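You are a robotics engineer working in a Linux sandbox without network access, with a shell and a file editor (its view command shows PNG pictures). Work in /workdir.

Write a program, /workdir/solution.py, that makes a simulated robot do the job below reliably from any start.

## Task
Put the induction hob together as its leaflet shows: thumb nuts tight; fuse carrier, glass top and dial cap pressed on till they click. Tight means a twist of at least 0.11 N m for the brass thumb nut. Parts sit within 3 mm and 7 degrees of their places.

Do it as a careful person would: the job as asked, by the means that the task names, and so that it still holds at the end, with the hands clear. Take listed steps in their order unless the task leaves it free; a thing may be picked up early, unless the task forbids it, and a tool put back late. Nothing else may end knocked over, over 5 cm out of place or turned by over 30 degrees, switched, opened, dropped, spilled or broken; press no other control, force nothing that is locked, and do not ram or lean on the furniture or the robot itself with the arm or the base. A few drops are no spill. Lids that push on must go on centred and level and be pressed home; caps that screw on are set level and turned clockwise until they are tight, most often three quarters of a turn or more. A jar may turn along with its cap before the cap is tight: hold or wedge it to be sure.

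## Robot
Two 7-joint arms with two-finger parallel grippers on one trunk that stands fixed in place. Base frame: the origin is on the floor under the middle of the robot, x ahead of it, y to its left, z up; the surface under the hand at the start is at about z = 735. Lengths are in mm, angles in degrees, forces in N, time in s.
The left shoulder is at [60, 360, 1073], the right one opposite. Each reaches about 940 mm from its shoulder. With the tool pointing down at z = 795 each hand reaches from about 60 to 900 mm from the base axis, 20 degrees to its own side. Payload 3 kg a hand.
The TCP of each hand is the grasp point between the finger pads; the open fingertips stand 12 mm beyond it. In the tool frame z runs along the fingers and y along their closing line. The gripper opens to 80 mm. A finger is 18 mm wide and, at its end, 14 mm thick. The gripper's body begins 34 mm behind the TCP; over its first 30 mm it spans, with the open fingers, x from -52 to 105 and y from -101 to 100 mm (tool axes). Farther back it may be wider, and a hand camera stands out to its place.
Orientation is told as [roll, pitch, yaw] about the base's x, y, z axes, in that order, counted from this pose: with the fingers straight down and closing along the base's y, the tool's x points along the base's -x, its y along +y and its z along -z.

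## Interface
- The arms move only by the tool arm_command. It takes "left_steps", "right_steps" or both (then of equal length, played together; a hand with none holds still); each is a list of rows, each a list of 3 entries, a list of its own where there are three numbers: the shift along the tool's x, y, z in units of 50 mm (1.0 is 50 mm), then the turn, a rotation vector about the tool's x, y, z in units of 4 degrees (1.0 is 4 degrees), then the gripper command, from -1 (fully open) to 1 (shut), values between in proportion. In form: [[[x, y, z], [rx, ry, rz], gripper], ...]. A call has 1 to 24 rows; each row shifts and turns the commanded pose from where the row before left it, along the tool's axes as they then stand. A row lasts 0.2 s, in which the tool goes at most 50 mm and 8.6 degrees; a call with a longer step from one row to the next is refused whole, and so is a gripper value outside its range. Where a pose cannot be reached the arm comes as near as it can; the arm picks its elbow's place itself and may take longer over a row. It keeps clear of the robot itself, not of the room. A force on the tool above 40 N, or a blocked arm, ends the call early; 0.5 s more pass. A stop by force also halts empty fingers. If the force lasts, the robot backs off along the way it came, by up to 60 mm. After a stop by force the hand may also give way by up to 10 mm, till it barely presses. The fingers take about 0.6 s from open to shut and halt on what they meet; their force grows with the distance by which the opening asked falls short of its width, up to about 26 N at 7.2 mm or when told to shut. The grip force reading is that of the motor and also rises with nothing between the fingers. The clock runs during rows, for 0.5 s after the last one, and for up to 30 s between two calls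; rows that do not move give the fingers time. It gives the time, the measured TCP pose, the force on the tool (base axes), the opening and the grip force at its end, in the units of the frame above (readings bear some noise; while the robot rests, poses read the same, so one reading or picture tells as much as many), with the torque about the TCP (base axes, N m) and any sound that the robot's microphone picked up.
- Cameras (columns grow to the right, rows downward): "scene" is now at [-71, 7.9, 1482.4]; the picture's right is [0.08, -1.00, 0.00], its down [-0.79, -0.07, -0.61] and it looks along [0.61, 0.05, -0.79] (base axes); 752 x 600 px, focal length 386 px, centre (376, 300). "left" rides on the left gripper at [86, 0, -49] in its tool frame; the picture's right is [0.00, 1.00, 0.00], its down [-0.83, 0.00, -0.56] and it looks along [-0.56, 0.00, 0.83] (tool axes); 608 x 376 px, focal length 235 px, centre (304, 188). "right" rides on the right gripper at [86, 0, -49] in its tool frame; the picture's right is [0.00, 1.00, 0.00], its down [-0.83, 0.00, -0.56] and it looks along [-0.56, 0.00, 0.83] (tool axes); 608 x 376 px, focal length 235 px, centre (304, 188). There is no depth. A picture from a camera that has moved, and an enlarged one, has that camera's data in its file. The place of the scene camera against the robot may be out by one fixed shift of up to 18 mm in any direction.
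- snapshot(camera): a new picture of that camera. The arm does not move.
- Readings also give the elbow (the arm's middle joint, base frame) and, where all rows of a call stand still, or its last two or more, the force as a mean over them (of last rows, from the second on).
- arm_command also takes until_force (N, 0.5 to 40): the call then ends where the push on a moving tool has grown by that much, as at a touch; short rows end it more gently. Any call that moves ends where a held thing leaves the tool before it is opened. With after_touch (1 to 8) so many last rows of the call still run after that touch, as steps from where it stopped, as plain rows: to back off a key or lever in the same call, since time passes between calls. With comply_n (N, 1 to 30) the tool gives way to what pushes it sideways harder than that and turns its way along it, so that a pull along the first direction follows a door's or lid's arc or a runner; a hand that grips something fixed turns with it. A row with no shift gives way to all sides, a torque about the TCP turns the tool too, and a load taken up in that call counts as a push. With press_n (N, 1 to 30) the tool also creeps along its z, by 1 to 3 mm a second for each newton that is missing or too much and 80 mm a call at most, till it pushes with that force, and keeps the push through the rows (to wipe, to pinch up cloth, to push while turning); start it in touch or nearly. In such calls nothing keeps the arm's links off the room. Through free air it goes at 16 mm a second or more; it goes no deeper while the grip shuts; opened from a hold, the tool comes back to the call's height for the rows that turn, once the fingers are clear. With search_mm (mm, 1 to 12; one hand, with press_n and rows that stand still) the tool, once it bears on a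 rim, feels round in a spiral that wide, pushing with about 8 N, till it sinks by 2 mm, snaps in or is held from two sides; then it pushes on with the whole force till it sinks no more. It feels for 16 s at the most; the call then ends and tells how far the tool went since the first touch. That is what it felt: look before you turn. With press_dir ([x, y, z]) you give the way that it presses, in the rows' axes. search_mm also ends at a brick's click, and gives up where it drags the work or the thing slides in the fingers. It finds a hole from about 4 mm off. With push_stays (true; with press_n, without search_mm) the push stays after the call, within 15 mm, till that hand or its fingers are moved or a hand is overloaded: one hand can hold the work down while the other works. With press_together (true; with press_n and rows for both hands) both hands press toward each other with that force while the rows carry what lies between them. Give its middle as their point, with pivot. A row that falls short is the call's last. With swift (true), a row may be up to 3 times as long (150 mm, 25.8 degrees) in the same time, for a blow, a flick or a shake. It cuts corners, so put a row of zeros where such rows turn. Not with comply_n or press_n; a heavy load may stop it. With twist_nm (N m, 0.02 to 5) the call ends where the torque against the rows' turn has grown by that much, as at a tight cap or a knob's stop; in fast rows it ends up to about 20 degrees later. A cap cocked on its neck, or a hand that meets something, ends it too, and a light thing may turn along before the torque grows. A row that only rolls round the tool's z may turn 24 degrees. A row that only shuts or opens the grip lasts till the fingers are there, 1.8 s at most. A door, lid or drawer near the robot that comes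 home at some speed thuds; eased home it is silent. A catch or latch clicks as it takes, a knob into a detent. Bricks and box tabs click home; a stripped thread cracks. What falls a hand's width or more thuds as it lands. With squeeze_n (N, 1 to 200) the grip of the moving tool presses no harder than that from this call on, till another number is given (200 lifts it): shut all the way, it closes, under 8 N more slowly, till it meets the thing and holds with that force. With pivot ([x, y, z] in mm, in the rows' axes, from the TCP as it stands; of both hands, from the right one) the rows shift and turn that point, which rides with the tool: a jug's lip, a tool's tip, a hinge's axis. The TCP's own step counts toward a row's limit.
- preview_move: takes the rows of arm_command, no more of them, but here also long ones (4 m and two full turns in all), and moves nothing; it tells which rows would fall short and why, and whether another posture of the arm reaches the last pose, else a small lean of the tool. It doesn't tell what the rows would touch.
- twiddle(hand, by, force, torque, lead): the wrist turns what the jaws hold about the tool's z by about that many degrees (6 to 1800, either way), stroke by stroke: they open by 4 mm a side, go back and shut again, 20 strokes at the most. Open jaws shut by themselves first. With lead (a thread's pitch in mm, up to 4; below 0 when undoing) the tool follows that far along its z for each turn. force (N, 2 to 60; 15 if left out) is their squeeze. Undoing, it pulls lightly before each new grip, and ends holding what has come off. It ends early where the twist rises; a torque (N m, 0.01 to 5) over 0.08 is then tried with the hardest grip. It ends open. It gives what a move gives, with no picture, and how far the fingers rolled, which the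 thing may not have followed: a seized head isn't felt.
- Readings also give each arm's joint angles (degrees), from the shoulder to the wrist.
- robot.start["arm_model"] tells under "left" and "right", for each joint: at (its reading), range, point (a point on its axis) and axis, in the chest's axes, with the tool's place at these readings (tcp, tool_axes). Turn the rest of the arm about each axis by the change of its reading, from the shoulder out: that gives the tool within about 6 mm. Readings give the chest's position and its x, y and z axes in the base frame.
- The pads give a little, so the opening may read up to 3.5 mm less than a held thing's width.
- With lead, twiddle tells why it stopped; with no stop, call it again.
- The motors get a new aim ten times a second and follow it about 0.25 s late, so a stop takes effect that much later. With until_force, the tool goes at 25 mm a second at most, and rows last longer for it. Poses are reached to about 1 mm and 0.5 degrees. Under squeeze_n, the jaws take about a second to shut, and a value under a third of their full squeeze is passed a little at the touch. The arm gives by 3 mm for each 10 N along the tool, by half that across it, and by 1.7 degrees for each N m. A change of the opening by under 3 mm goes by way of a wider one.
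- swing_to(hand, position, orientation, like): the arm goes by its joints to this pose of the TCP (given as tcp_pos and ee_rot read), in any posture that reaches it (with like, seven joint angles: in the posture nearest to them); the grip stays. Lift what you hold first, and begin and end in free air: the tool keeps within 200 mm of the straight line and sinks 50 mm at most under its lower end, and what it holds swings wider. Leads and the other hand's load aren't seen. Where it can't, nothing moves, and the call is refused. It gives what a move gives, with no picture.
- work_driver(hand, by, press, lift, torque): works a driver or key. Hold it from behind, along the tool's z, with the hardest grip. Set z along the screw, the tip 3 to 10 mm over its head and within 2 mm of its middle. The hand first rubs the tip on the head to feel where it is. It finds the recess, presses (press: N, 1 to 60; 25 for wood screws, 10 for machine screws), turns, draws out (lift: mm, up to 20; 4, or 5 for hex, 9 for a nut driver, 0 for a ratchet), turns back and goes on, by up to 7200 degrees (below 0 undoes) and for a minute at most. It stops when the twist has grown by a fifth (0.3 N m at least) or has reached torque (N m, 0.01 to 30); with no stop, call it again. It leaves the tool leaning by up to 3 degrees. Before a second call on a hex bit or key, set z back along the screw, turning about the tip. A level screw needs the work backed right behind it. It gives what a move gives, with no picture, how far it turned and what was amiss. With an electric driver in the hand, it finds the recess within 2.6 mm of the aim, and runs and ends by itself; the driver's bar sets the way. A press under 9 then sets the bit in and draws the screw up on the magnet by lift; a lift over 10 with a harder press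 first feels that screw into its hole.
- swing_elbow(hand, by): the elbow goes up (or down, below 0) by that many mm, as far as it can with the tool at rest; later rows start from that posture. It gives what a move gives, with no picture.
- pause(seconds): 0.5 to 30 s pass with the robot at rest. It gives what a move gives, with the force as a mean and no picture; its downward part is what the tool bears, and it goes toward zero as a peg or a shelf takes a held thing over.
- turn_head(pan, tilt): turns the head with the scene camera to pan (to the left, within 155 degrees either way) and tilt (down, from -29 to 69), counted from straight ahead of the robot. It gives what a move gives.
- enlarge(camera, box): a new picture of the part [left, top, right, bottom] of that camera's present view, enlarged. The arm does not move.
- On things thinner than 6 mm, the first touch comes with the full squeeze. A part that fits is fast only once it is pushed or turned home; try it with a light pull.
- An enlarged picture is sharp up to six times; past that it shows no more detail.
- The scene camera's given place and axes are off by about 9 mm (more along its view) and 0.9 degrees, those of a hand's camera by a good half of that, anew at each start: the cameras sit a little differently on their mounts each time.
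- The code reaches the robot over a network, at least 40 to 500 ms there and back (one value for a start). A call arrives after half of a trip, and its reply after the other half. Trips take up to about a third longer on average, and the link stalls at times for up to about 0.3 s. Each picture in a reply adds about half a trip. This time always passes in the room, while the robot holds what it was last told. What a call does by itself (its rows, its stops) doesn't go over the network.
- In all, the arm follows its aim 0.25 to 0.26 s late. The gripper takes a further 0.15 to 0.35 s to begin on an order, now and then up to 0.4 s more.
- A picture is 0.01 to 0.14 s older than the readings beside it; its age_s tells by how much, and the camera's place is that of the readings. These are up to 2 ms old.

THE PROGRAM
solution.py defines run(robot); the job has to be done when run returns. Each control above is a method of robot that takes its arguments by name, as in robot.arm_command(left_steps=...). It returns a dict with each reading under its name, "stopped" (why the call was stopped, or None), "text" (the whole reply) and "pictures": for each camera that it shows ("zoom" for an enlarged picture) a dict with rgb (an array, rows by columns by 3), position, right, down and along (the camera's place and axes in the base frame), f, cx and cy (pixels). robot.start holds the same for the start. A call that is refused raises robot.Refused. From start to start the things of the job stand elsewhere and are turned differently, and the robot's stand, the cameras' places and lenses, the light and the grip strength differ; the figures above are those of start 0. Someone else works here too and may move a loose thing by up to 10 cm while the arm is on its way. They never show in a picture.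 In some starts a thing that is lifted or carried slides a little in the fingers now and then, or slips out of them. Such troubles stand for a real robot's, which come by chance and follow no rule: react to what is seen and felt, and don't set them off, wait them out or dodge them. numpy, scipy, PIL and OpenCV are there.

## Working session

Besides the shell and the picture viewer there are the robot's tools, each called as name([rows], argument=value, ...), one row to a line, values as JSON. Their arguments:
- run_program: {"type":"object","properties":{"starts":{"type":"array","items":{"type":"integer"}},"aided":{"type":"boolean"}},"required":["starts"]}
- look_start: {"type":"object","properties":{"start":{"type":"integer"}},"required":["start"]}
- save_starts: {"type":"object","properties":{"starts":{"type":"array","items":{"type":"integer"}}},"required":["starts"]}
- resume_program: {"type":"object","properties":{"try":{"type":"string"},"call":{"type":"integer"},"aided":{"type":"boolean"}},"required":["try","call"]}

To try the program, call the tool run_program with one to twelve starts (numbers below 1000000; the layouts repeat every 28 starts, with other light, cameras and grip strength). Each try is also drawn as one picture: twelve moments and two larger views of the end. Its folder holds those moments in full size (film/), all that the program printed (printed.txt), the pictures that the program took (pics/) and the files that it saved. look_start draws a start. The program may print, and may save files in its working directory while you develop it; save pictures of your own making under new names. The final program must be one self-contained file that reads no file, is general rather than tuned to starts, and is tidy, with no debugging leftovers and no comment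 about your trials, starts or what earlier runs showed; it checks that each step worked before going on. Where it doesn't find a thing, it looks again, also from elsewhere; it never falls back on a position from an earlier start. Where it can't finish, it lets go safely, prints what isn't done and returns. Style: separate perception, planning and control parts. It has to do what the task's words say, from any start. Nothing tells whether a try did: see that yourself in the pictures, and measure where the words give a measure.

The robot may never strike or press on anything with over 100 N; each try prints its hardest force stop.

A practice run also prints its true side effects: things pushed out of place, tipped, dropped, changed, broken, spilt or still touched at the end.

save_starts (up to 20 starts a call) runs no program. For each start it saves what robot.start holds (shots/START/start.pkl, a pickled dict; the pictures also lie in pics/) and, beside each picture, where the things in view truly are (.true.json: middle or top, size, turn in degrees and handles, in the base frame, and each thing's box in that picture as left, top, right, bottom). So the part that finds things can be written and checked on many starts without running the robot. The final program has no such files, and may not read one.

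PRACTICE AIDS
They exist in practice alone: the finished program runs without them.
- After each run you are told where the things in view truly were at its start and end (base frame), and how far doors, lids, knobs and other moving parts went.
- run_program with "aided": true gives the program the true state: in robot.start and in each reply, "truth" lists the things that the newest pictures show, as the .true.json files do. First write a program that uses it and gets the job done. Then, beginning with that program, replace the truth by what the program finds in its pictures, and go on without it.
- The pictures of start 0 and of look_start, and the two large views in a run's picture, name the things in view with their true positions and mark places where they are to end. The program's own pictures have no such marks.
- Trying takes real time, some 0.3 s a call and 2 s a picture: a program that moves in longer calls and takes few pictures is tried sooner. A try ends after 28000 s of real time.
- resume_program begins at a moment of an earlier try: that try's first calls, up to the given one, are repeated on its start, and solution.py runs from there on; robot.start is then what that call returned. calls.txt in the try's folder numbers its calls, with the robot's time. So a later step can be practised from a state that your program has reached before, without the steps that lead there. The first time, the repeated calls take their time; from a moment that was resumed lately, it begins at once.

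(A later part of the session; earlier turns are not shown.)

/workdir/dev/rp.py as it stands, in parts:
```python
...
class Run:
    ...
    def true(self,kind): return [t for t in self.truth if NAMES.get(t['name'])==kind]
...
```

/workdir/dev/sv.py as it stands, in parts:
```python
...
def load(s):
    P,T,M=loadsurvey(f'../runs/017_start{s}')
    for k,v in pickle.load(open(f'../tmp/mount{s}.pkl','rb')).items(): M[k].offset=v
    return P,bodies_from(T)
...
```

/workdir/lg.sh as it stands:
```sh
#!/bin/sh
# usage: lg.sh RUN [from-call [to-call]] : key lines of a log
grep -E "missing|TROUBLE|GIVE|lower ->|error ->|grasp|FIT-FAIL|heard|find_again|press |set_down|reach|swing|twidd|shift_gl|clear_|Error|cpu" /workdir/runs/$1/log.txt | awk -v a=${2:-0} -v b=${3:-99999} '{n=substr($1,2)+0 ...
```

```bash
cd /workdir; for s in 0 5 10; do echo == $s; W=135 ./lg.sh 022_start$s | grep -vE "grasp .*T\[|set_down" | awk '{k=$3" "$4; if($3=="lower"&&last=="lower"){printf " %s",$5}else{printf "\n%s",$0}; last=$3}' | cut -c1-200; done
```

```text
== 0

[98 202s] missing ['sensor', 'nut'] table 735.061423850979 731.0536886018384 ['-1.6 -2.2 7.2 0.2 -0.0 0.2', '1.9 0.0 1.6 -0.4 0.6 -0.1'
[98 202s] shift_glass 0.0
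[98 202s] shift_glass 62.0
[132 250s] clear_away nut [-128.  -85.    6.]
[155 277s] shift_glass -62.0
[186 324s] clear_away sensor [134.  27.   8.]
[212 360s] shift_glass 0.0
[236 396s] clear_round_glass -> []
[283 467s] lower -> 0.3 of 9.5
[288 470s] error -> guide 0.9 mm 0.2 deg T[ 1.  -0.5  1.7] yaw 0.4
[314 506s] lower -> -0.9 of 13.5
[319 509s] error -> rotor 0.4 mm 0.1 deg T[0.9 1.3 0.7] yaw 0.9
[346 548s] lower -> -0.1 of 8
[351 551s] error -> bracket 0.1 mm 0.2 deg T[0.7 0.2 0.5] yaw 0.4
[376 587s] lower -> 0.1 of 7.3
[380 590s] error -> main board 0.6 mm 0.5 deg T[0.9 0.6 0.9] yaw -0.5
[406 621s] lower -> 2.4 of 7
[411 624s] error -> fuse 3.2 mm 0.8 deg T[-0.4  1.6 -0.6] yaw 0.3 tilt 1
[411 624s] press fuse 25
[414 632s]   . arm_c ('until_force', 25) r z 838.9 F [-0.1, 0.3, 1.1] w 0.1 TOUCH heard: snap
[418 635s] error -> fuse 0.4 mm 0.6 deg T[-0.3  1.6  0.2] yaw 0.8
[472 705s] lower -> 4.4 of 6 3.1
[486 716s] error -> sink 4.7 mm 1.9 deg T[-1.9 -1.9  3.3] yaw -0.1
[486 716s] press sink 6
[494 734s] error -> sink 0.9 mm 0.2 deg T[0.8 0.6 0.6] yaw 0.3
[518 760s] lower -> 33.2 of 32.5 32.3 32.1 0.2
[549 791s] error -> grille 0.3 mm 0.3 deg T[-0.7  1.6 -0.4] yaw 0.5
[578 827s] lower -> -0.6 of 28
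[583 830s] error -> inlet 0.8 mm 2.7 deg T[ 1.2  0.2 -0.6] yaw 0.3 tilt 3
[607 867s] lower -> 0.3 of 14
[611 870s] error -> coil 0.7 mm 0.3 deg T[ 0.7 -0.3  0.3] yaw -0.5
[635 902s] lower -> 5.4 of 9
[640 905s] error -> sensor 0.3 mm 0.5 deg T[0.5 0.9 0.5] yaw 0.1
[667 938s] lower -> 4.3 of 10
[668 1000s]   . twidd ('by', 1080) ('force', 15) ('torque', 0.15) ('lead', 1.5) l z 854.1 F [-0.4, -0.8, -1.2] w 28.3  fingers rolled: 
[669 1061s]   . twidd ('by', 1080) ('force', 15) ('torque', 0.15) ('lead', 1.5) l z 853.2 F [0.0, -1.3, 0.0] w 28.3  fingers rolled: 90
[670 1097s]   . twidd ('by', 1080) ('force', 15) ('torque', 0.15) ('lead', 1.5) l z 853.1 F [-1.0, 0.6, 0.7] w 28.2 the twist at the wr
[675 1101s] error -> nut 2.3 mm 0.8 deg T[1.8 0.3 0.3] yaw 0.0
[675 1101s] press nut 6
[683 1119s] error -> nut 1.1 mm 0.4 deg T[-0.1  0.8 -0. ] yaw -0.2
[708 1148s] lower -> 3.9 of 10
[709 1211s]   . twidd ('by', 1080) ('force', 15) ('torque', 0.15) ('lead', 1.5) r z 854.0 F [0.2, 0.3, 0.7] w 28.5  fingers rolled: 101
[710 1273s]   . twidd ('by', 1080) ('force', 15) ('torque', 0.15) ('lead', 1.5) r z 852.6 F [0.3, 1.3, -0.2] w 28.5  fingers rolled: 90
[711 1308s]   . twidd ('by', 1080) ('force', 15) ('torque', 0.15) ('lead', 1.5) r z 852.5 F [0.0, -0.3, 0.0] w 28.0 the twist at the wr
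[716 1312s] error -> nut 0.1 mm 0.3 deg T[0.3 0.4 0.3] yaw -0.3
[742 1346s] lower -> 4.4 of 10
[743 1409s]   . twidd ('by', 1080) ('force', 15) ('torque', 0.15) ('lead', 1.5) l z 853.6 F [-0.2, 0.2, 0.4] w 28.5  fingers rolled: 10
[744 1471s]   . twidd ('by', 1080) ('force', 15) ('torque', 0.15) ('lead', 1.5) l z 852.4 F [0.1, -0.5, -0.8] w 28.5  fingers rolled: 9
[745 1516s]   . twidd ('by', 1080) ('force', 15) ('torque', 0.15) ('lead', 1.5) l z 852.7 F [-0.7, -0.7, -0.2] w 28.1 the twist at the 
[750 1520s] error -> nut 0.4 mm 0.1 deg T[ 0.5  0.4 -0.1] yaw -0.2
[774 1554s] lower -> 0.1 of 8
[778 1558s] error -> key board 0.7 mm 0.1 deg T[-0.2 -0.8  0.4] yaw -0.5
[805 1592s] lower -> 5.1 of 5.8 5.0 4.9 5.1 5.2 4.8 5.5 5.5 5.6 5.1
[882 1660s] TROUBLE the display does not go into its seat @ <module>:74 run:2672 run:2444 mount:2532 seat:2214
[895 1673s] lower -> 5.0 of 5.8 4.9 5.1 5.1 5.3 5.0 5.0 5.3 5.1 5.4
[971 1739s] TROUBLE the display does not go into its seat @ <module>:74 run:2672 run:2444 mount:2532 seat:2214
[971 1739s] GIVE UP g display
[1000 1794s] GIVE UP g ()
    self.handler.put_aside(hand.load, [(hand.reach, hand.grip)], self.holds(hand.load))
[1003 1805s] cpu 152.480544971
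== 5

[90 215s] missing ['nut', 'nut'] table 735.060126887626 731.0701490952652 ['-4.1 1.2 5.7 -0.1 -0.1 0.5', '-2.8 -5.3 -1.2 0.3 0.3 0.2'] 
[90 215s] shift_glass 0.0
[90 215s] shift_glass 62.0
[126 273s] clear_away nut [-134.  -99.    6.]
[137 294s] TROUBLE the nut sits wrongly in the fingers @ put_aside:2114 take:2133 grasp:2154 _logsee:2621 see_load:2170
[151 316s] shift_glass 62.0
[160 325s] shift_glass -62.0
[191 376s] clear_away nut [155. -32.   6.]
[215 413s] shift_glass 0.0
[239 451s] clear_round_glass -> []
[311 571s] lower -> 0.6 of 9.5
[316 575s] error -> guide 0.8 mm 0.3 deg T[-0.1 -0.3  0.9] yaw -0.4
[345 623s] lower -> 0.1 of 13.5
[350 627s] error -> rotor 0.4 mm 0.4 deg T[1.4 1.3 0.2] yaw 0.3
[377 667s] lower -> -0.1 of 8
[382 671s] error -> bracket 0.6 mm 0.2 deg T[0.7 0.3 0.1] yaw -0.5
[407 709s] lower -> 0.0 of 7.3
[411 713s] error -> main board 0.7 mm 0.3 deg T[ 0.8 -0.3  0.5] yaw 0.4
[436 748s] lower -> 6.5 of 7 8.3 6.4 2.9
[464 782s] error -> fuse 3.1 mm 13.8 deg T[ 0.5 -1.  -0. ] yaw 0.6 tilt 14
[464 782s] press fuse 25
[469 801s]   . arm_c ('until_force', 25) l z 838.8 F [-0.6, -0.3, 2.5] w 0.0 TOUCH heard: snap
[473 804s] error -> fuse 0.3 mm 1.2 deg T[0.5 0.4 0.3] yaw 0.8
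[499 842s] lower -> 5.5 of 6 5.1 5.4 6.4 5.3 5.0 6.6 5.0 5.1 6.7
[572 922s] TROUBLE the sink does not go into its seat @ <module>:74 run:2672 run:2444 mount:2532 seat:2214
[588 942s] lower -> 6.7 of 6 6.4 6.4 6.8 5.2 5.2 5.8 6.7 5.5 6.3
[663 1021s] TROUBLE the sink does not go into its seat @ <module>:74 run:2672 run:2444 mount:2532 seat:2214
[663 1021s] GIVE UP g sink
[706 1083s] lower -> 1.3 of 32.5
[711 1087s] error -> grille 0.7 mm 0.2 deg T[ 0.3  0.2 -0.4] yaw -0.2
[739 1130s] lower -> 27.9 of 28 27.5 27.9 27.8 27.0 27.7 28.1 27.6 -0.3
[808 1206s] error -> inlet 1.7 mm 1.9 deg T[-1.6 -0.8 -0.1] yaw -0.4 tilt 3
[808 1206s] press inlet 6
[818 1227s] error -> inlet 0.9 mm 2.2 deg T[ 0.  -0.3 -0.3] yaw -0.3 tilt 3
[842 1263s] lower -> 0.0 of 14
[846 1267s] error -> coil 0.7 mm 0.2 deg T[ 0.5  0.4 -0.2] yaw -0.4
[874 1313s] lower -> 1.7 of 9
[879 1317s] error -> sensor 0.6 mm 0.3 deg T[0.5 0.6 0.4] yaw -0.5
[928 1390s] lower -> 4.2 of 10
[929 1453s]   . twidd ('by', 1080) ('force', 15) ('torque', 0.15) ('lead', 1.5) l z 854.3 F [-0.8, -0.1, -0.6] w 28.1  fingers rolled: 
[930 1515s]   . twidd ('by', 1080) ('force', 15) ('torque', 0.15) ('lead', 1.5) l z 853.5 F [-0.9, 0.2, -0.7] w 28.1  fingers rolled: 9
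[931 1576s]   . twidd ('by', 1080) ('force', 15) ('torque', 0.15) ('lead', 1.5) l z 854.5 F [-0.2, 0.4, 0.1] w 27.5 the twist at the wr
[936 1580s] error -> nut 4.8 mm 0.9 deg T[ 0.6  0.8 -0.3] yaw -0.2
[936 1580s] press nut 6
[943 1589s] error -> nut 5.4 mm 0.7 deg T[ 0.8  0.8 -0.1] yaw 0.1
[943 1589s] TROUBLE the nut does not sit right @ _run_code:88 <module>:74 run:2672 run:2444 mount:2541
[959 1612s]   FIT-FAIL base 0.16 d -0.6 -2.1 1.4 0.0 -0.1 -0.7
[959 1612s] TROUBLE the base is not where it was @ mount:2532 seat:2205 line_up:2221 see_parent:2228
[959 1612s] GIVE UP g nut
[961 1621s] cpu 144.231328577
== 10

[99 208s] missing ['inlet', 'display'] table 735.0560110164049 731.0369517974176 ['-5.9 -3.2 -8.1 0.1 -0.1 -0.1', '0.3 2.4 -2.7 -0.4 0.
[99 208s] shift_glass 0.0
[99 208s] shift_glass 62.0
[135 264s] shift_glass -62.0
[171 318s] shift_glass 0.0
[194 351s] clear_round_glass -> ['display']
[243 423s] lower -> 0.4 of 9.5
[248 427s] error -> guide 0.9 mm 0.7 deg T[ 0.3 -0.2  0.2] yaw -0.5
[252 435s]   FIT-FAIL rotor 0.07 d 7.6 -1.9 -0.0 0.0 0.0 17.8
[252 435s] TROUBLE the rotor is not where it was @ mount:2532 seat:2201 fetch:2103 take:2128 confirm:2013
[253 437s] find_again rotor [771. 169. 743.]
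[255 442s] find_again -> 769.9 226.4 735.1 -0.0 -0.0 17.5 T[ 1.9 -0.3  0.1] yaw -0.8
[280 476s] lower -> 10.4 of 13.5
[285 480s] error -> rotor 0.8 mm 0.4 deg T[1.8 1.  0.5] yaw 0.4
[314 515s] lower -> 0.2 of 8
[319 519s] error -> bracket 0.8 mm 0.3 deg T[ 1.2 -0.1  0.3] yaw 0.3
[345 550s] lower -> 0.6 of 7.3
[350 554s] error -> main board 0.7 mm 0.7 deg T[ 0.8 -0.2  0.6] yaw 0.1
[378 594s] lower -> 1.2 of 7
[383 598s] error -> fuse 1.7 mm 0.9 deg T[ 0.9 -0.7 -0.4] yaw 0.1 tilt 3
[383 598s] press fuse 25
[388 615s]   . arm_c ('until_force', 25) l z 839.0 F [-0.9, 1.5, 3.1] w 0.0 TOUCH heard: snap stops so far: 1, the hardest at 40 N
[392 618s] error -> fuse 0.5 mm 2.0 deg T[1.1 0.1 0.4] yaw 0.1
[392 618s] TROUBLE the sink can't be gripped @ mount:2532 seat:2201 fetch:2105 put_aside:2114 take:2136
[393 621s] TROUBLE the sink can't be gripped @ mount:2532 seat:2201 fetch:2105 put_aside:2114 take:2136
[393 621s] GIVE UP g sink
[446 700s] lower -> 31.9 of 32.5 33.3 32.6 33.0 1.8
[484 737s] error -> grille 0.6 mm 0.4 deg T[ 1.2  0.3 -0. ] yaw 0.1
[484 737s] TROUBLE the inlet can't be gripped @ mount:2532 seat:2201 fetch:2105 put_aside:2114 take:2136
[485 740s] TROUBLE the inlet can't be gripped @ mount:2532 seat:2201 fetch:2105 put_aside:2114 take:2136
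[485 740s] GIVE UP g inlet
[508 769s] lower -> 0.0 of 14
[512 773s] error -> coil 0.4 mm 0.3 deg T[ 1.8  0.  -0. ] yaw 0.2
[516 786s]   . swing l z 1334.4 F [0.6, -0.6, 0.2] w 80.2  stops so far: 1, the hardest at 40 N
[542 818s] lower -> -1.1 of 9
[547 822s] error -> sensor 1.3 mm 0.2 deg T[ 0.5 -0.8  0.8] yaw 0.1
[551 827s] TROUBLE the nut can't be gripped @ run:2444 mount:2532 seat:2201 fetch:2103 take:2136
[603 895s] lower -> 3.9 of 10
[604 955s]   . twidd ('by', 1080) ('force', 15) ('torque', 0.15) ('lead', 1.5) l z 852.4 F [0.2, -0.6, -0.9] w 28.2  stops so far: 1, t
[605 992s]   . twidd ('by', 1080) ('force', 15) ('torque', 0.15) ('lead', 1.5) l z 852.2 F [-1.2, -0.5, 1.6] w 17.3 the force on the to
[610 995s] error -> nut 1.7 mm 0.8 deg T[ 1.  -0.9 -0.3] yaw 0.1
[610 995s] press nut 6
[613 1006s]   . swing l z 1335.2 F [-0.4, 0.1, 0.0] w 79.5  stops so far: 2, the hardest at 40 N
[621 1019s] error -> nut 2.2 mm 0.9 deg T[-0.9 -0.3 -0.1] yaw -0.0
[626 1035s]   . arm_c l z 894.8 F [1.5, -0.7, 0.1] w 30.4  left hand out of reach, approached as far as the arm can: row 3 (row 3: join
[626 1035s] TROUBLE the left arm does not reach its goal @ mount:2532 seat:2201 fetch:2103 take:2127 travel:1866 move:1819
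[629 1039s]   . arm_c l z 891.8 F [0.3, -0.2, 0.3] w 30.4  left hand out of reach, approached as far as the arm can: row 3 (row 3: join
[629 1039s] TROUBLE the left arm does not reach its goal @ mount:2532 seat:2201 fetch:2103 take:2127 travel:1866 move:1819
[629 1039s] GIVE UP g nut
[656 1067s] lower -> 3.6 of 10
[657 1128s]   . twidd ('by', 1080) ('force', 15) ('torque', 0.15) ('lead', 1.5) l z 854.8 F [0.9, -0.7, -0.4] w 27.9  stops so far: 2, 
[658 1188s]   . twidd ('by', 1080) ('force', 15) ('torque', 0.15) ('lead', 1.5) l z 855.7 F [0.9, 0.7, 0.5] w 28.1  stops so far: 2, th
[659 1238s]   . twidd ('by', 1080) ('force', 15) ('torque', 0.15) ('lead', 1.5) l z 856.7 F [-0.5, 0.0, 0.4] w 27.6 the twist at the wr
[664 1242s]   FIT-FAIL base 0.39 d 0.1 -2.7 -1.1 -0.0 0.1 0.6
[664 1242s] TROUBLE the base is not where it was @ mount:2536 error:2251 see_parent:2228
[665 1244s] find_again base [500. 185. 821.]
[695 1288s]   . swing l z 1334.3 F [0.0, 0.5, 0.3] w 79.8  stops so far: 2, the hardest at 40 N
[727 1351s] TROUBLE the base is not to be found @ _run_code:88 <module>:74 run:2672 run:2441 find_again:2032
[727 1351s] GIVE UP g nut
[750 1385s] lower -> 5.5 of 8
[754 1388s]   FIT-FAIL key board 0.47/0.39/0.37 d -0.2 0.1 -2.3 2.0 -2.2 3.6
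[754 1388s] TROUBLE the key board is not where it was @ run:2444 mount:2536 error:2254
[755 1390s] find_again key board [410. 106. 858.]
[758 1399s] find_again -> 440.4 132.4 803.4 -0.0 0.0 -133.1 T[ -1.6   3.4 -14.3] yaw -2.1 tilt 12
[758 1399s] TROUBLE the key board can't be gripped @ mount:2532 seat:2201 fetch:2105 put_aside:2114 take:2136
[758 1399s] GIVE UP g key board
[776 1436s] TROUBLE the display has not been found @ <module>:74 run:2672 run:2444 mount:2527 part_for:2521
[788 1457s] GIVE UP g display
[792 1500s]   FIT-FAIL base 0.47 d 1.4 -3.4 -2.3 -0.1 0.2 -0.5
[792 1500s] TROUBLE the base is not where it was @ run:2444 lower_base:2558 take:2128 confirm:2013
[792 1500s] find_again base [500. 188. 824.]
[834 1576s]   . swing l z 1334.2 F [0.1, 0.2, 0.2] w 79.9  stops so far: 2, the hardest at 40 N
[855 1614s] TROUBLE the base is not to be found @ _run_code:88 <module>:74 run:2672 run:2441 find_again:2032
[855 1614s] GIVE UP g ()
[855 1614s] cpu 183.29236667100002
```

```bash
cd /workdir; ls runs/022_start4 | grep -v '^f[0-9]' | head -40; python3 - <<'E'
import json
for s,ns in((4,(727,728,729,794,795,796)),(10,(604,605,657,658,659))):
  for l in open(f'runs/022_start{s}/replies.jsonl'):
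    n,k,r=json.loads(l)
    if r['n'] in ns:
        side=k['hand']
        print(s,r['n'],r[side+'_tcp_pos'],r[side+'_ee_rot'],r[side+'_wrist_torque'],r[side+'_joint angles'][6],{a:b for a,b in r.items() if not a.startswith(('left','right','chest','head','text','pictures','n','clock'))})
E
```

```text
calls.txt
film
film.png
log.txt
pics
printed.txt
replies.jsonl
s_00guid.json
s_01roto.json
s_02brac.json
s_03main.json
s_04fuse.json
s_06gril.json
s_07inle.json
s_08coil.json
s_09sens.json
s_10nut.json
s_11nut.json
s_12nut.json
s_13key .json
s_14disp.json
s_base.json
s_clear.json
s_glass.json
s_stand.json
s_survey.json
solution.py
4 727 [477.4, -34.3, 853.6] [-0.5, 0.3, -97.0] [0.01, -0.04, -0.04] 118.8 {'stopped': None, 'fingers rolled': 1010.0, 'strokes': 7}
4 728 [476.9, -35.0, 852.5] [-0.4, 0.4, -97.9] [0.02, 0.01, -0.01] 118.7 {'stopped': None, 'fingers rolled': 900.0, 'strokes': 6}
4 729 [477.5, -34.7, 852.3] [0.3, -0.5, 46.9] [-0.01, -0.05, 0.02] -11.4 {'stopped': 'the twist at the wrist rose to the torque asked for', 'fingers rolled': 570.0, 'strokes': 6}
4 794 [427.6, 91.2, 854.1] [-0.7, -0.7, -167.0] [0.05, 0.02, -0.01] -119.6 {'stopped': None, 'fingers rolled': 1080.0, 'strokes': 7}
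4 795 [426.2, 92.4, 854.0] [-0.1, -0.5, 92.5] [-0.02, 0.01, 0.0] -208.7 {'stopped': None, 'fingers rolled': 1000.0, 'strokes': 7}
4 796 [425.5, 91.7, 854.4] [-0.4, -0.1, 174.3] [-0.01, -0.03, 0.01] -135.8 {'stopped': 'the twist at the wrist rose to the torque asked for', 'fingers rolled': 103.0, 'strokes': 3}
10 604 [485.7, 118.1, 852.4] [-1.2, 0.8, 143.7] [-0.01, 0.0, 0.01] -205.6 {'stopped': None, 'stops so far': '1, the hardest at 40 N', 'fingers rolled': 950.0, 'strokes': 6}
10 605 [485.1, 118.5, 852.2] [0.3, 1.8, -137.5] [0.06, 0.09, 0.01] -136.3 {'stopped': 'the force on the tool passed its limit at 40 N (the readings are from after the stop); the commanded pose is now the measured one', 'stops so far': '2, the hardest at 40 N', 'fingers rolled': 440.0, 'strokes': 4}
10 657 [435.2, 246.7, 854.8] [0.0, 0.1, -157.1] [-0.01, 0.0, 0.01] -144.2 {'stopped': None, 'stops so far': '2, the hardest at 40 N', 'fingers rolled': 1010.0, 'strokes': 7}
10 658 [432.7, 252.4, 855.7] [0.0, 0.1, 162.2] [0.0, 0.04, 0.01] -177.6 {'stopped': None, 'stops so far': '2, the hardest at 40 N', 'fingers rolled': 940.0, 'strokes': 6}
10 659 [433.6, 253.9, 856.7] [0.0, -0.8, -166.4] [0.01, -0.01, 0.0] -119.0 {'stopped': 'the twist at the wrist rose to the torque asked for', 'stops so far': '2, the hardest at 40 N', 'fingers rolled': 503.0, 'strokes': 5}
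```

```bash
cd /workdir; awk '{n=substr($1,2)+0; if(n>=779&&n<=830)print}' runs/022_start0/log.txt | cut -c1-170 | head -50; ls runs/022_start0/f08[0-2]*; cat dev/rp.py
```

```text
[782 1568s]   fit display 0.95 d 0.2 -0.4 -1.3 -0.1 -1.2 0.3
[782 1568s] grasp display left lean 0 skew 0 handle 37.6 open 50 vs truth [ 0.1  0.1 -1.2] yaw 0.1 tilt 0
[785 1572s]   . arm_c ('until_force', 6) l z 758.1 F [0.6, -0.2, 0.3] w 49.6 
[789 1575s]   held display 0.98 d -0.4 0.2 1.3 0.0 0.6 -0.1 w 36.9
[794 1581s]   held display 0.95 d 0.1 0.1 0.2 0.0 0.3 -0.2 w 36.9
[794 1581s]   fit base 0.78 d -0.9 -0.8 0.1 0.1 -0.1 0.0
[794 1581s]   fit key board 0.89 d -0.3 0.2 -0.3 0.1 -0.2 0.1
[799 1584s]   held display 0.95 d -0.1 -0.1 -0.2 0.1 -0.0 0.1 w 37.1
[799 1584s]   fit base 0.76 d 0.7 0.3 -0.2 0.0 0.0 0.0
[799 1584s]   fit key board 0.88 d -0.3 0.0 -0.0 -0.0 -0.1 0.1
[804 1591s]   . arm_c ('until_force', 4) l z 863.3 F [0.1, -0.3, 3.2] w 37.1 
[805 1592s]   . arm_c ('until_force', 5) l z 863.3 F [0.1, -0.4, -0.2] w 37.1 TOUCH
[805 1592s] lower -> 5.1 of 5.8
[808 1593s]   held display 0.94 d 0.0 -0.1 0.1 0.0 0.0 -0.0 w 37.1
[808 1593s]   fit base 0.77 d -0.9 -0.4 0.3 -0.0 0.0 -0.0
[808 1593s]   fit key board 0.88 d 0.2 0.3 0.1 -0.1 0.0 -0.2
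[813 1599s]   . arm_c ('until_force', 4) l z 863.3 F [-0.4, 0.2, 2.9] w 37.1 
[814 1600s]   . arm_c ('until_force', 5) l z 863.3 F [-0.6, -0.2, 0.9] w 37.1 TOUCH
[814 1600s] lower -> 5.0 of 5.8
[817 1601s]   held display 0.95 d 0.0 0.0 0.0 0.0 -0.1 -0.1 w 37.1
[817 1601s]   fit base 0.79 d -0.1 0.2 -0.0 -0.0 0.0 0.0
[817 1601s]   fit key board 0.90 d 0.3 -0.1 -0.0 0.0 0.1 0.0
[822 1608s]   . arm_c ('until_force', 4) l z 863.1 F [-0.5, 0.2, 0.6] w 37.1 TOUCH
[822 1608s] lower -> 4.9 of 5.8
[825 1609s]   held display 0.95 d 0.1 0.1 0.0 0.0 -0.0 -0.0 w 37.1
[825 1609s]   fit base 0.75 d 0.2 -0.1 0.0 0.0 -0.0 0.0
[825 1609s]   fit key board 0.88 d 0.2 0.1 -0.0 0.0 0.0 -0.0
[830 1615s]   . arm_c ('until_force', 4) l z 863.3 F [-0.5, 0.1, 0.5] w 37.1 TOUCH
[830 1615s] lower -> 5.1 of 5.8
runs/022_start0/f0808_base.jpg
runs/022_start0/f0808_displ.jpg
runs/022_start0/f0808_keyb.jpg
runs/022_start0/f0817_base.jpg
runs/022_start0/f0817_displ.jpg
runs/022_start0/f0817_keyb.jpg
runs/022_start0/f0825_base.jpg
runs/022_start0/f0825_displ.jpg
runs/022_start0/f0825_keyb.jpg
exec(open('/workdir/dev/core.py').read())
def records(run):
    files=sorted(glob.glob(f'/workdir/runs/{run}/pics/*.png'),key=lambda f:int(os.path.basename(f).split('_')[0])); first=[f for f in files if os.path.basename(f).startswith('000_')]; files=[f for f in files if f not in first]; out=[]
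    for line in open(f'/workdir/runs/{run}/replies.jsonl'):
        try: name,k,r=json.loads(line)
        except Exception: break
        for c,p in r['pictures'].items():
            if name=='start': p['file']=f'/workdir/runs/{run}/pics/000_{c}.png'
            elif files: p['file']=files.pop(0)
        out.append((name,k,r))
    return out
def withrgb(p): return dict(p,rgb=cv2.imread(p['file'])[...,::-1].copy())
class Run:
    def __init__(self,run,state='s_survey.json'):
        self.R=records(run); self.start=self.R[0][2]; self.mounts={c:Mount() for c in('left','right','scene')}; self.shots=[]; rd=self.start; f=f'/workdir/runs/{run}/{state}'
        for n,(name,k,r) in enumerate(self.R):
            n=r.get('n',n)
            if 'left_tcp_pos' in r: rd=r
            if name in('snapshot','enlarge') and 'file' in list(r['pictures'].values())[0]: self.shots.append((n,name,k['camera'],list(r['pictures'].values())[0],rd))
        if os.path.exists(f):
            self.state=d=json.load(open(f)); self.scene=sc=Scene(Table(*map(np.array,d['table']))); sc.bodies=[Body(k,np.array(p)) for k,p,_ in d['bodies']]
            sc.parents={b:sc.bodies[r[2]] for b,r in zip(sc.bodies,d['bodies']) if r[2] is not None}
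            for c,h in zip(('left','right'),d['hands']): self.mounts[c].offset=np.array(h[0])
            self.truth=d['truth']
        self.reaches=[Reach(s,self.start['arm_model'][s],self.start['chest position']) for s in('left','right')] if 'arm_model' in self.start else None
    def pic(self,n):
        _,name,c,p,rd=next(s for s in self.shots if s[0]==n); q=Picture(withrgb(p),self.mounts[c]); q.n=n; q.cam=c
        if c!='scene': q.screens=[Body('hand',q.stated@inverse(CAMERA_IN_TOOL),hand_shape(round(rd[c+'_gripper_width'])))]
        return q
    def snaps(self): return [s[0] for s in self.shots if s[1]=='snapshot']
    def zooms(self): return [s[0] for s in self.shots if s[1]=='enlarge']
    def true(self,kind): return [t for t in self.truth if NAMES.get(t['name'])==kind]
def draw(pic,bodies,others=None):
    im=gam(pic.rgb[...,::-1],.7).copy()
    for b in bodies:
        m=EdgeMatch(b,pic,bodies if others is None else others,1.0)
        if len(m.pixels):
            for q,o in zip(m.pixels,m.misses(.7)[1]>.14): cv2.circle(im,(int(q[0]*16),int(q[1]*16)),9,(255,255,0) if o else (255,0,255),-1,cv2.LINE_AA,4)
    cv2.putText(im,str(getattr(pic,'n','')),(4,16),0,.55,(0,255,255),1); return im
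```

```bash
cd /workdir; cat dev/core.py | head -30; cat > dev/sh.py <<'E'
import sys,cv2,numpy as np,glob
# usage: sh.py RUN out name1 name2 ... : stack overlay jpgs
run=sys.argv[1]; ims=[cv2.imread(glob.glob(f'/workdir/runs/{run}/f{int(a.split("_")[0]):04d}_{a.split("_")[1]}*')[0]) for a in sys.argv[2:]]
w=max(i.shape[1] for i in ims); cv2.imwrite('/workdir/tmp/o.png',np.vstack([np.pad(i,((0,0),(0,w-i.shape[1]),(0,0))) for i in ims]))
E
python3 dev/sh.py 022_start0 799_disp 799_key
```

```text
import glob,json,os,sys,time,pickle
for _f in sorted(glob.glob('/workdir/src/*.py')): exec(compile(open(_f).read(),_f,'exec'))
np.set_printoptions(suppress=True,linewidth=170,precision=2)
NAMES={'hob base':'base','hob fan rotor':'rotor','hob fan bracket':'bracket','air guide':'guide','hob main board':'main board','hob heat sink':'sink','mains inlet':'inlet','vent grille':'grille','hob coil':'coil','green key board':'key board','display module':'display','red fuse carrier':'fuse','brass thumb nut':'nut','hob glass top':'glass','hob dial cap':'cap','heat sensor':'sensor','hob parts rack':'rack','glass rest':'rest'}
def loadpic(n,mounts,cam=None):
    p=json.load(open(n+'.json')); p['rgb']=cv2.imread(n+'.png')[...,::-1].copy()
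    q=Picture(p,mounts[cam or p['cam']]); q.meta=p; q.name=n; return q
def gam(im,g=0.65): return ((im/255.)**g*255).astype('uint8')
def grid(ims,n):
    ims=list(ims)
    while len(ims)%n: ims.append(ims[0]*0)
    return np.vstack([np.hstack(ims[i:i+n]) for i in range(0,len(ims),n)])
def overlay(pic,bodies,size=480,rad=None,others=(),centre=None):
    b=bodies[0]; c=b.centre if centre is None else np.array(centre); rad=rad or b.shape.radius*1.08
    u=pic.project(c); r=rad*pic.focal/apply(inverse(pic.pose),c)[2]; s=size/2/r
    M=np.array([[s,0,size/2-s*u[0]],[0,s,size/2-s*u[1]]])
    im=gam(cv2.warpAffine(pic.rgb[...,::-1],M,(size,size),flags=cv2.INTER_CUBIC))
    for b in bodies:
        m=EdgeMatch(b,pic,list(others)+list(bodies),1.0); ok=m.misses(.7)[1]>.14
        for q,o in zip(m.pixels@M[:,:2].T+M[:,2],ok): cv2.circle(im,(int(q[0]*16),int(q[1]*16)),12,(255,255,0) if o else (255,0,255),-1,cv2.LINE_AA,4)
    return im
def show(pose): return np.r_[pose[:3,3],Rotation.from_matrix(pose[:3,:3]).as_euler('xyz',degrees=True)].round(2)
def loadsurvey(folder):
    d=json.load(open(folder+'/survey.json')); mounts={c:Mount() for c in ('left','right','scene')}; out=[]
    for e in d['log']:
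        S=np.array(e['stated']); m=np.array(e['middle'])+.5
        p=Picture(dict(rgb=cv2.imread(f"{folder}/{e['name']}.png")[...,::-1],position=S[:3,3],right=S[:3,0],down=S[:3,1],along=S[:3,2],f=e['f'],cx=m[0],cy=m[1]),mounts[e['cam']],[Body('hand',np.array(e['tool']),hand_shape(round(e['opening'])))] if e['tool'] else [])
        p.tag,p.cam,p.name=e['tag'],e['cam'],e['name']; out.append(p)
    return out,d['truth'],mounts
```

View /workdir/tmp/o.png

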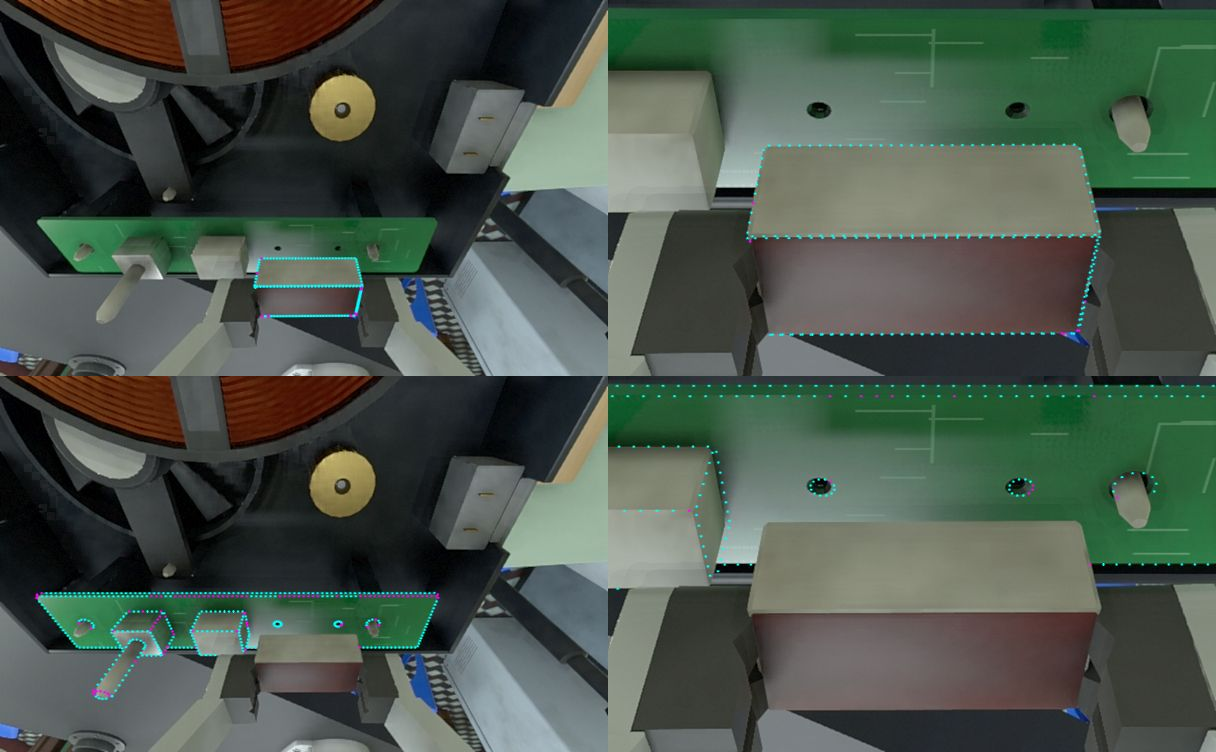

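```bash
cd /workdir; awk '{n=substr($1,2)+0; if(n>=475&&n<=512)print}' runs/022_start5/log.txt | cut -c1-140 | head -30;  awk '{n=substr($1,2)+0; if(n>=418&&n<=452)print}' runs/022_start4/log.txt | cut -c1-140 | head -30; python3 - <<'E'
import json,glob
seen={}
for f in sorted(glob.glob('shots/*/pics/*.true.json'))[:40]:
    d=json.load(open(f)); d=d if isinstance(d,list) else d.get('things',d)
    for t in d: seen.setdefault(t['name'],t)
for t in seen.values(): print({k:v for k,v in t.items() if k in('name','size')},end=' ')
print(t)
E
```

```text
[478 816s]   fit sink 0.96/0.75/0.80 d -0.6 -1.6 0.7 -0.2 -0.2 3.3
[478 816s] grasp sink right lean -10 skew 0 handle 34 open 46 vs truth [ 1.  -0.6  0.2] yaw -0.5 tilt 0
[481 821s]   . arm_c ('until_force', 6) r z 767.7 F [0.9, -0.5, 0.5] w 45.4 
[485 825s]   held sink 0.88 d -0.5 0.6 0.7 -0.4 0.0 -0.0 w 33.1
[490 831s]   held sink 0.95 d 0.1 -0.1 0.1 -0.0 0.1 0.1 w 33.1
[490 831s]   fit base 0.83 d -0.0 0.4 0.3 -0.3 -0.0 -0.1
[490 831s]   fit main board 0.82 d -0.6 -0.1 -0.2 -0.2 -0.1 -0.1
[495 836s]   held sink 0.97 d 0.1 -0.0 0.1 -0.0 -0.0 0.0 w 33.1
[495 836s]   fit base 0.84 d -0.1 -0.2 0.2 -0.0 -0.1 0.0
[495 836s]   fit main board 0.81 d -0.5 -0.3 0.3 -0.2 0.4 0.3
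[499 842s]   . arm_c ('until_force', 4) r z 839.5 F [-0.3, -0.7, -0.2] w 33.1 TOUCH
[499 842s] lower -> 5.5 of 6
[502 844s]   held sink 0.97 d 0.1 0.0 -0.1 -0.0 -0.1 -0.0 w 33.1
[502 844s]   fit base 0.86 d 0.2 0.1 -0.3 0.0 -0.0 0.0
[502 844s]   fit main board 0.76 d -0.1 0.4 -0.2 -0.1 -0.1 -0.3
[507 851s]   . arm_c ('until_force', 4) r z 839.1 F [0.0, -0.7, 0.7] w 33.1 TOUCH
[507 851s] lower -> 5.1 of 6
[510 852s]   held sink 0.98 d 0.1 0.0 0.1 -0.0 0.0 -0.0 w 33.1
[510 852s]   fit base 0.83 d -0.2 0.1 0.1 -0.0 -0.0 -0.0
[510 852s]   fit main board 0.76 d -0.0 0.0 0.2 -0.0 0.2 0.0
[421 673s]   fit grille 0.77 d 2.1 0.5 0.3 0.0 0.0 0.2
[421 673s] grasp grille right lean -28 skew -44 handle 3.8 open 44 vs truth [1.  1.6 0.4] yaw 0.5 tilt 0
[424 677s]   . arm_c ('until_force', 6) r z 757.6 F [0.2, 0.5, -0.5] w 43.6 
[428 680s]   held grille 0.93 d 0.5 0.1 -0.4 0.2 0.1 0.7 w 2.8
[433 689s]   held grille 0.86/0.89 d 0.0 0.1 0.1 -0.1 0.1 -0.1 w 2.8
[433 689s]   fit base 0.87 d 0.3 2.0 -0.6 -0.1 0.4 0.1
[438 692s]   held grille 0.91 d -0.0 0.0 -0.0 0.0 0.0 -0.0 w 2.8
[438 692s]   fit base 0.81 d 0.4 1.2 -0.5 0.3 -0.0 -0.2
[443 698s]   . arm_c ('until_force', 4) r z 860.1 F [-0.2, 0.2, 0.6] w 2.8 TOUCH
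[443 698s] lower -> 33.8 of 32.5
[446 699s]   held grille 0.92 d 0.0 -0.1 -0.1 0.0 0.0 0.0 w 2.8
[446 699s]   fit base 0.82 d 0.1 0.2 -0.1 0.0 -0.0 -0.0
[449 703s]   . arm_c ('until_force', 4) r z 860.6 F [1.1, 0.6, -0.3] w 2.8 TOUCH
[449 703s] lower -> 34.4 of 32.5
[452 704s]   held grille 0.95 d -0.0 0.1 -0.1 -0.2 -0.0 -0.0 w 2.8
[452 704s]   fit base 0.82 d -0.1 0.2 0.0 0.0 -0.0 0.0
{'name': 'hob base', 'size': [292.0, 216.0, 52.0]} {'name': 'hob fan rotor', 'size': [84.0, 86.0, 16.0]} {'name': 'hob fan bracket', 'size': [126.0, 34.0, 12.0]} {'name': 'air guide', 'size': [72.0, 18.0, 27.0]} {'name': 'hob main board', 'size': [150.0, 70.0, 23.0]} {'name': 'hob heat sink', 'size': [56.0, 34.0, 27.0]} {'name': 'mains inlet', 'size': [33.0, 23.0, 20.0]} {'name': 'vent grille', 'size': [12.0, 80.0, 24.0]} {'name': 'hob coil', 'size': [196.0, 176.0, 17.0]} {'name': 'green key board', 'size': [34.0, 170.0, 35.0]} {'name': 'display module', 'size': [20.0, 38.0, 18.0]} {'name': 'red fuse carrier', 'size': [30.0, 12.0, 19.0]} {'name': 'brass thumb nut', 'size': [18.0, 18.0, 12.0]} {'name': 'hob glass top', 'size': [312.0, 236.0, 31.0]} {'name': 'hob dial cap', 'size': [32.0, 32.0, 16.0]} {'name': 'heat sensor', 'size': [22.0, 22.0, 17.0]} {'name': 'heat sensor', 'centre': [630.0, -364.0, 743.0], 'size': [22.0, 22.0, 17.0], 'yaw': 156.0, 'tilt': 0, 'foot_top_z': [735.0, 752.0]}
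```

```bash
cd /workdir; awk '{n=substr($1,2)+0; if(n>=971||$1!~/^\[/)print}' runs/022_start0/log.txt | cut -c1-190 | head -40; awk '{n=substr($1,2)+0; if(n>=621&&n<=626)print}' runs/022_start10/log.txt | cut -c1-330; grep recognise runs/022_start10/log.txt | head -24 | cut -c1-220; cat dev/chk.py; python3 dev/chk.py 022_start10 s_clear.json 2>&1 | tail -22
```

```text
[971 1739s]   held display 0.96 d 0.0 -0.1 0.0 0.0 -0.0 -0.0 w 37.1
[971 1739s]   fit base 0.76 d 0.1 -0.0 -0.1 -0.0 0.0 0.0
[971 1739s]   fit key board 0.89 d -0.1 -0.0 0.0 0.0 -0.0 0.0
[971 1739s] TROUBLE the display does not go into its seat @ <module>:74 run:2672 run:2444 mount:2532 seat:2214
[971 1739s] GIVE UP g display
[972 1742s] set_down display 755.6 399.0 735.1 0.0 0.0 -150.0
[976 1750s]   held display 0.97 d -0.3 -0.1 -0.4 0.0 -0.3 -0.1 w 37.1
[980 1755s]   . arm_c ('until_force', 3) l z 758.9 F [-0.3, 0.3, -0.2] w 37.1 TOUCH
[985 1759s]   fit display 0.80 d -6.1 1.8 -1.3 0.7 14.0 -0.4
[988 1771s]   fit base 0.81 d -0.5 -1.0 -0.8 0.1 0.1 -0.1
[988 1771s] grasp base right lean 0 skew 0 handle 34 open 46 vs truth [0.  1.1 0.9] yaw -0.6 tilt 0
[991 1775s]   . arm_c ('until_force', 6) r z 852.3 F [-0.1, 0.3, 1.7] w 46.2 
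[994 1778s]   held base 0.25/0.50/0.40/0.14/0.22/0.30/0.41/0.08/0.08 d -0.3 -3.7 -0.8 -2.2 0.5 -1.1 w 33.6
[994 1778s] set_down base 716.7 -168.6 735.1 0.0 0.0 -138.6
[997 1786s] TROUBLE the base sits wrongly in the fingers @ lower_base:2561 set_down:2190 _logsee:2621 see_load:2170
[997 1786s]   held base 0.10/0.10/0.13/0.18/0.11/0.15/0.16/0.14/0.09 d 0.0 0.0 0.0 0.0 0.0 0.0 w 20.6
[998 1790s] set_down base 716.7 -168.6 735.1 0.0 0.0 -138.6
[1000 1794s] TROUBLE the base sits wrongly in the fingers @ lower_base:2561 set_down:2190 _logsee:2621 see_load:2170
[1000 1794s]   held base 0.11/0.14/0.15/0.17/0.11/0.12/0.12/0.12/0.12 d 0.0 0.0 0.0 0.0 0.0 0.0 w 20.6
[1000 1794s] GIVE UP g ()
[1001 1798s] set_down base 733.6 -168.5 735.1 0.0 0.0 60.0
[1003 1805s] TROUBLE the base sits wrongly in the fingers @ empty_hands:2462 put_aside:2117 set_down:2190 _logsee:2621 see_load:2170
[1003 1805s]   held base 0.05/0.04/0.05/0.14/0.10/0.08/0.06/0.11/0.11 d 0.0 0.0 0.0 0.0 0.0 0.0 w 20.6
[1003 1805s]                                                                                                    ~~~~~~~~~~~~~~~^^
  File "solution.py", line 2462, in empty_hands
    self.handler.put_aside(hand.load, [(hand.reach, hand.grip)], self.holds(hand.load))
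    ~~~~~~~~~~~~~~~~~~~~~~^^^^^^^^^^^^^^^^^^^^^^^^^^^^^^^^^^^^^^^^^^^^^^^^^^^^^^^^^^^^^
  File "solution.py", line 2117, in put_aside
    self.set_down(self.holder(body), carry.goal)
    ~~~~~~~~~~~~~^^^^^^^^^^^^^^^^^^^^^^^^^^^^^^^
  File "solution.py", line 2628, in g
    r=f(*a,**k)
  File "solution.py", line 2190, in set_down
    self.see_load(hand)
    ~~~~~~~~~~~~~^^^^^^
  File "solution.py", line 2621, in _logsee
    try: _see(self,hand,*a)
         ~~~~^^^^^^^^^^^^^^
  File "solution.py", line 2170, in see_load
    raise Trouble(f"the {body.kind} sits wrongly in the fingers")
[621 1019s]   fit base 0.77 d 0.9 -1.2 -0.3 0.1 0.0 -0.1
[621 1019s]   fit nut 0.94/0.94/0.38 d -0.1 -0.3 2.1 -0.3 -0.9 -0.0
[621 1019s] error -> nut 2.2 mm 0.9 deg vs truth [-0.9 -0.3 -0.1] yaw -0.0 tilt 0
[621 1019s] STATE 10nut
[621 1019s] mount -> None
[622 1027s]   . arm_c r z 1312.6 F [-0.7, 0.8, 0.2] w 79.9  stops so far: 2, the hardest at 40 N
[623 1028s]   . arm_c r z 1330.7 F [0.3, -0.2, -0.7] w 79.9  stops so far: 2, the hardest at 40 N
[624 1029s]   . arm_c r z 1335.5 F [0.0, 0.0, 0.2] w 79.9  stops so far: 2, the hardest at 40 N
[625 1034s]   . arm_c l z 968.9 F [0.5, -0.4, 0.6] w 30.4  stops so far: 2, the hardest at 40 N
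[626 1035s]   . arm_c l z 894.8 F [1.5, -0.7, 0.1] w 30.4  left hand out of reach, approached as far as the arm can: row 3 (row 3: joint 2, 4 at its end (1 is at the shoulder); short by 37.0 mm and 0.0 degrees) stops so far: 2, the hardest at 40 N
[626 1035s] TROUBLE the left arm does not reach its goal @ mount:2532 seat:2201 fetch:2103 take:2127 travel:1866 move:1819
[21 34s]   recognise glass 6 views: glass 0.75 @502,185
[21 34s]   recognise base 6 views: base 0.49 @728,449
[45 95s]   recognise  6 views: key board 0.78 @802,-79, rack 0.74 @634,82, coil 0.64 @908,304, main board 0.61 @655,-18
[45 95s]   recognise  6 views: guide 0.80 @813,34, cap 0.80 @374,291, sink 0.70 @727,83, bracket 0.62 @593,539, nut 0.78 @278,224, sensor 0.72 @724,-112, nut 0.75 @327,254, nut 0.71 @479,454, fuse 0.60 @548,-29, grille 0
[50 125s]   recognise  1 views: cap 0.72 @373,292, nut 0.56 @326,254
[54 129s]   recognise  1 views: nut 0.89 @277,225
[60 140s]   recognise  1 views: sensor 0.97 @724,-112
[64 148s]   recognise  1 views: nut 0.93 @479,454
[68 157s]   recognise  1 views: fuse 0.76 @547,-29
[72 165s]   recognise  1 views: grille 0.75 @879,-21
[75 167s]   recognise  1 views: rotor 0.57 @771,169
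[78 171s]   recognise  1 views: 
[81 173s]   recognise  1 views: 
[84 175s]   recognise  1 views: display 0.48 @634,82
[90 188s]   recognise  1 views: display 0.47 @634,82
[94 198s]   recognise  1 views: 
[99 208s]   recognise  1 views: 
[129 259s]   recognise  1 views: 
[132 262s]   recognise  1 views: 
[135 264s]   recognise  1 views: 
[164 313s]   recognise  1 views: inlet 0.60 @394,107
[168 316s]   recognise display 1 views: display 0.62 @474,120
[171 318s]   recognise display 1 views: 
[255 442s]   recognise rotor 1 views: rotor 0.59 @771,227
exec(open('/workdir/dev/core.py').read())
for f in sys.argv[1:]:
    if not os.path.exists(f): continue
    d=json.load(open(f)); out=[]; B=[Body(k,np.array(p)) for k,p,_ in d['bodies']]
    for b in B:
        T=[t for t in d['truth'] if NAMES.get(t['name'])==b.kind]
        if not T: continue
        t=min(T,key=lambda t:np.linalg.norm(np.subtract(t['centre'],b.centre))); e=np.linalg.norm((b.centre-t['centre'])); y=wrap(yaw_of(b.pose)-t['yaw'],SYMMETRY.get(b.kind,360) or 1)
        if e>4.5 or abs(y)>6: out.append(f'{b.kind} {e:.0f}mm {y:.0f}deg')
    sc=Scene(None); sc.bodies=B; G=inverse(sc.first('glass').pose)
    hid=[f"{NAMES.get(t['name'])}{apply(G,t['centre'])[:2].round()}" for t in d['truth'] if NAMES.get(t['name']) in sc.missing()+['rack'] and not any(b.kind==NAMES.get(t['name']) and np.linalg.norm(b.centre-t['centre'])<15 for b in B)]
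    print(f.split('/')[1],'missing',sc.missing(),*hid,'| off:',*out)
```

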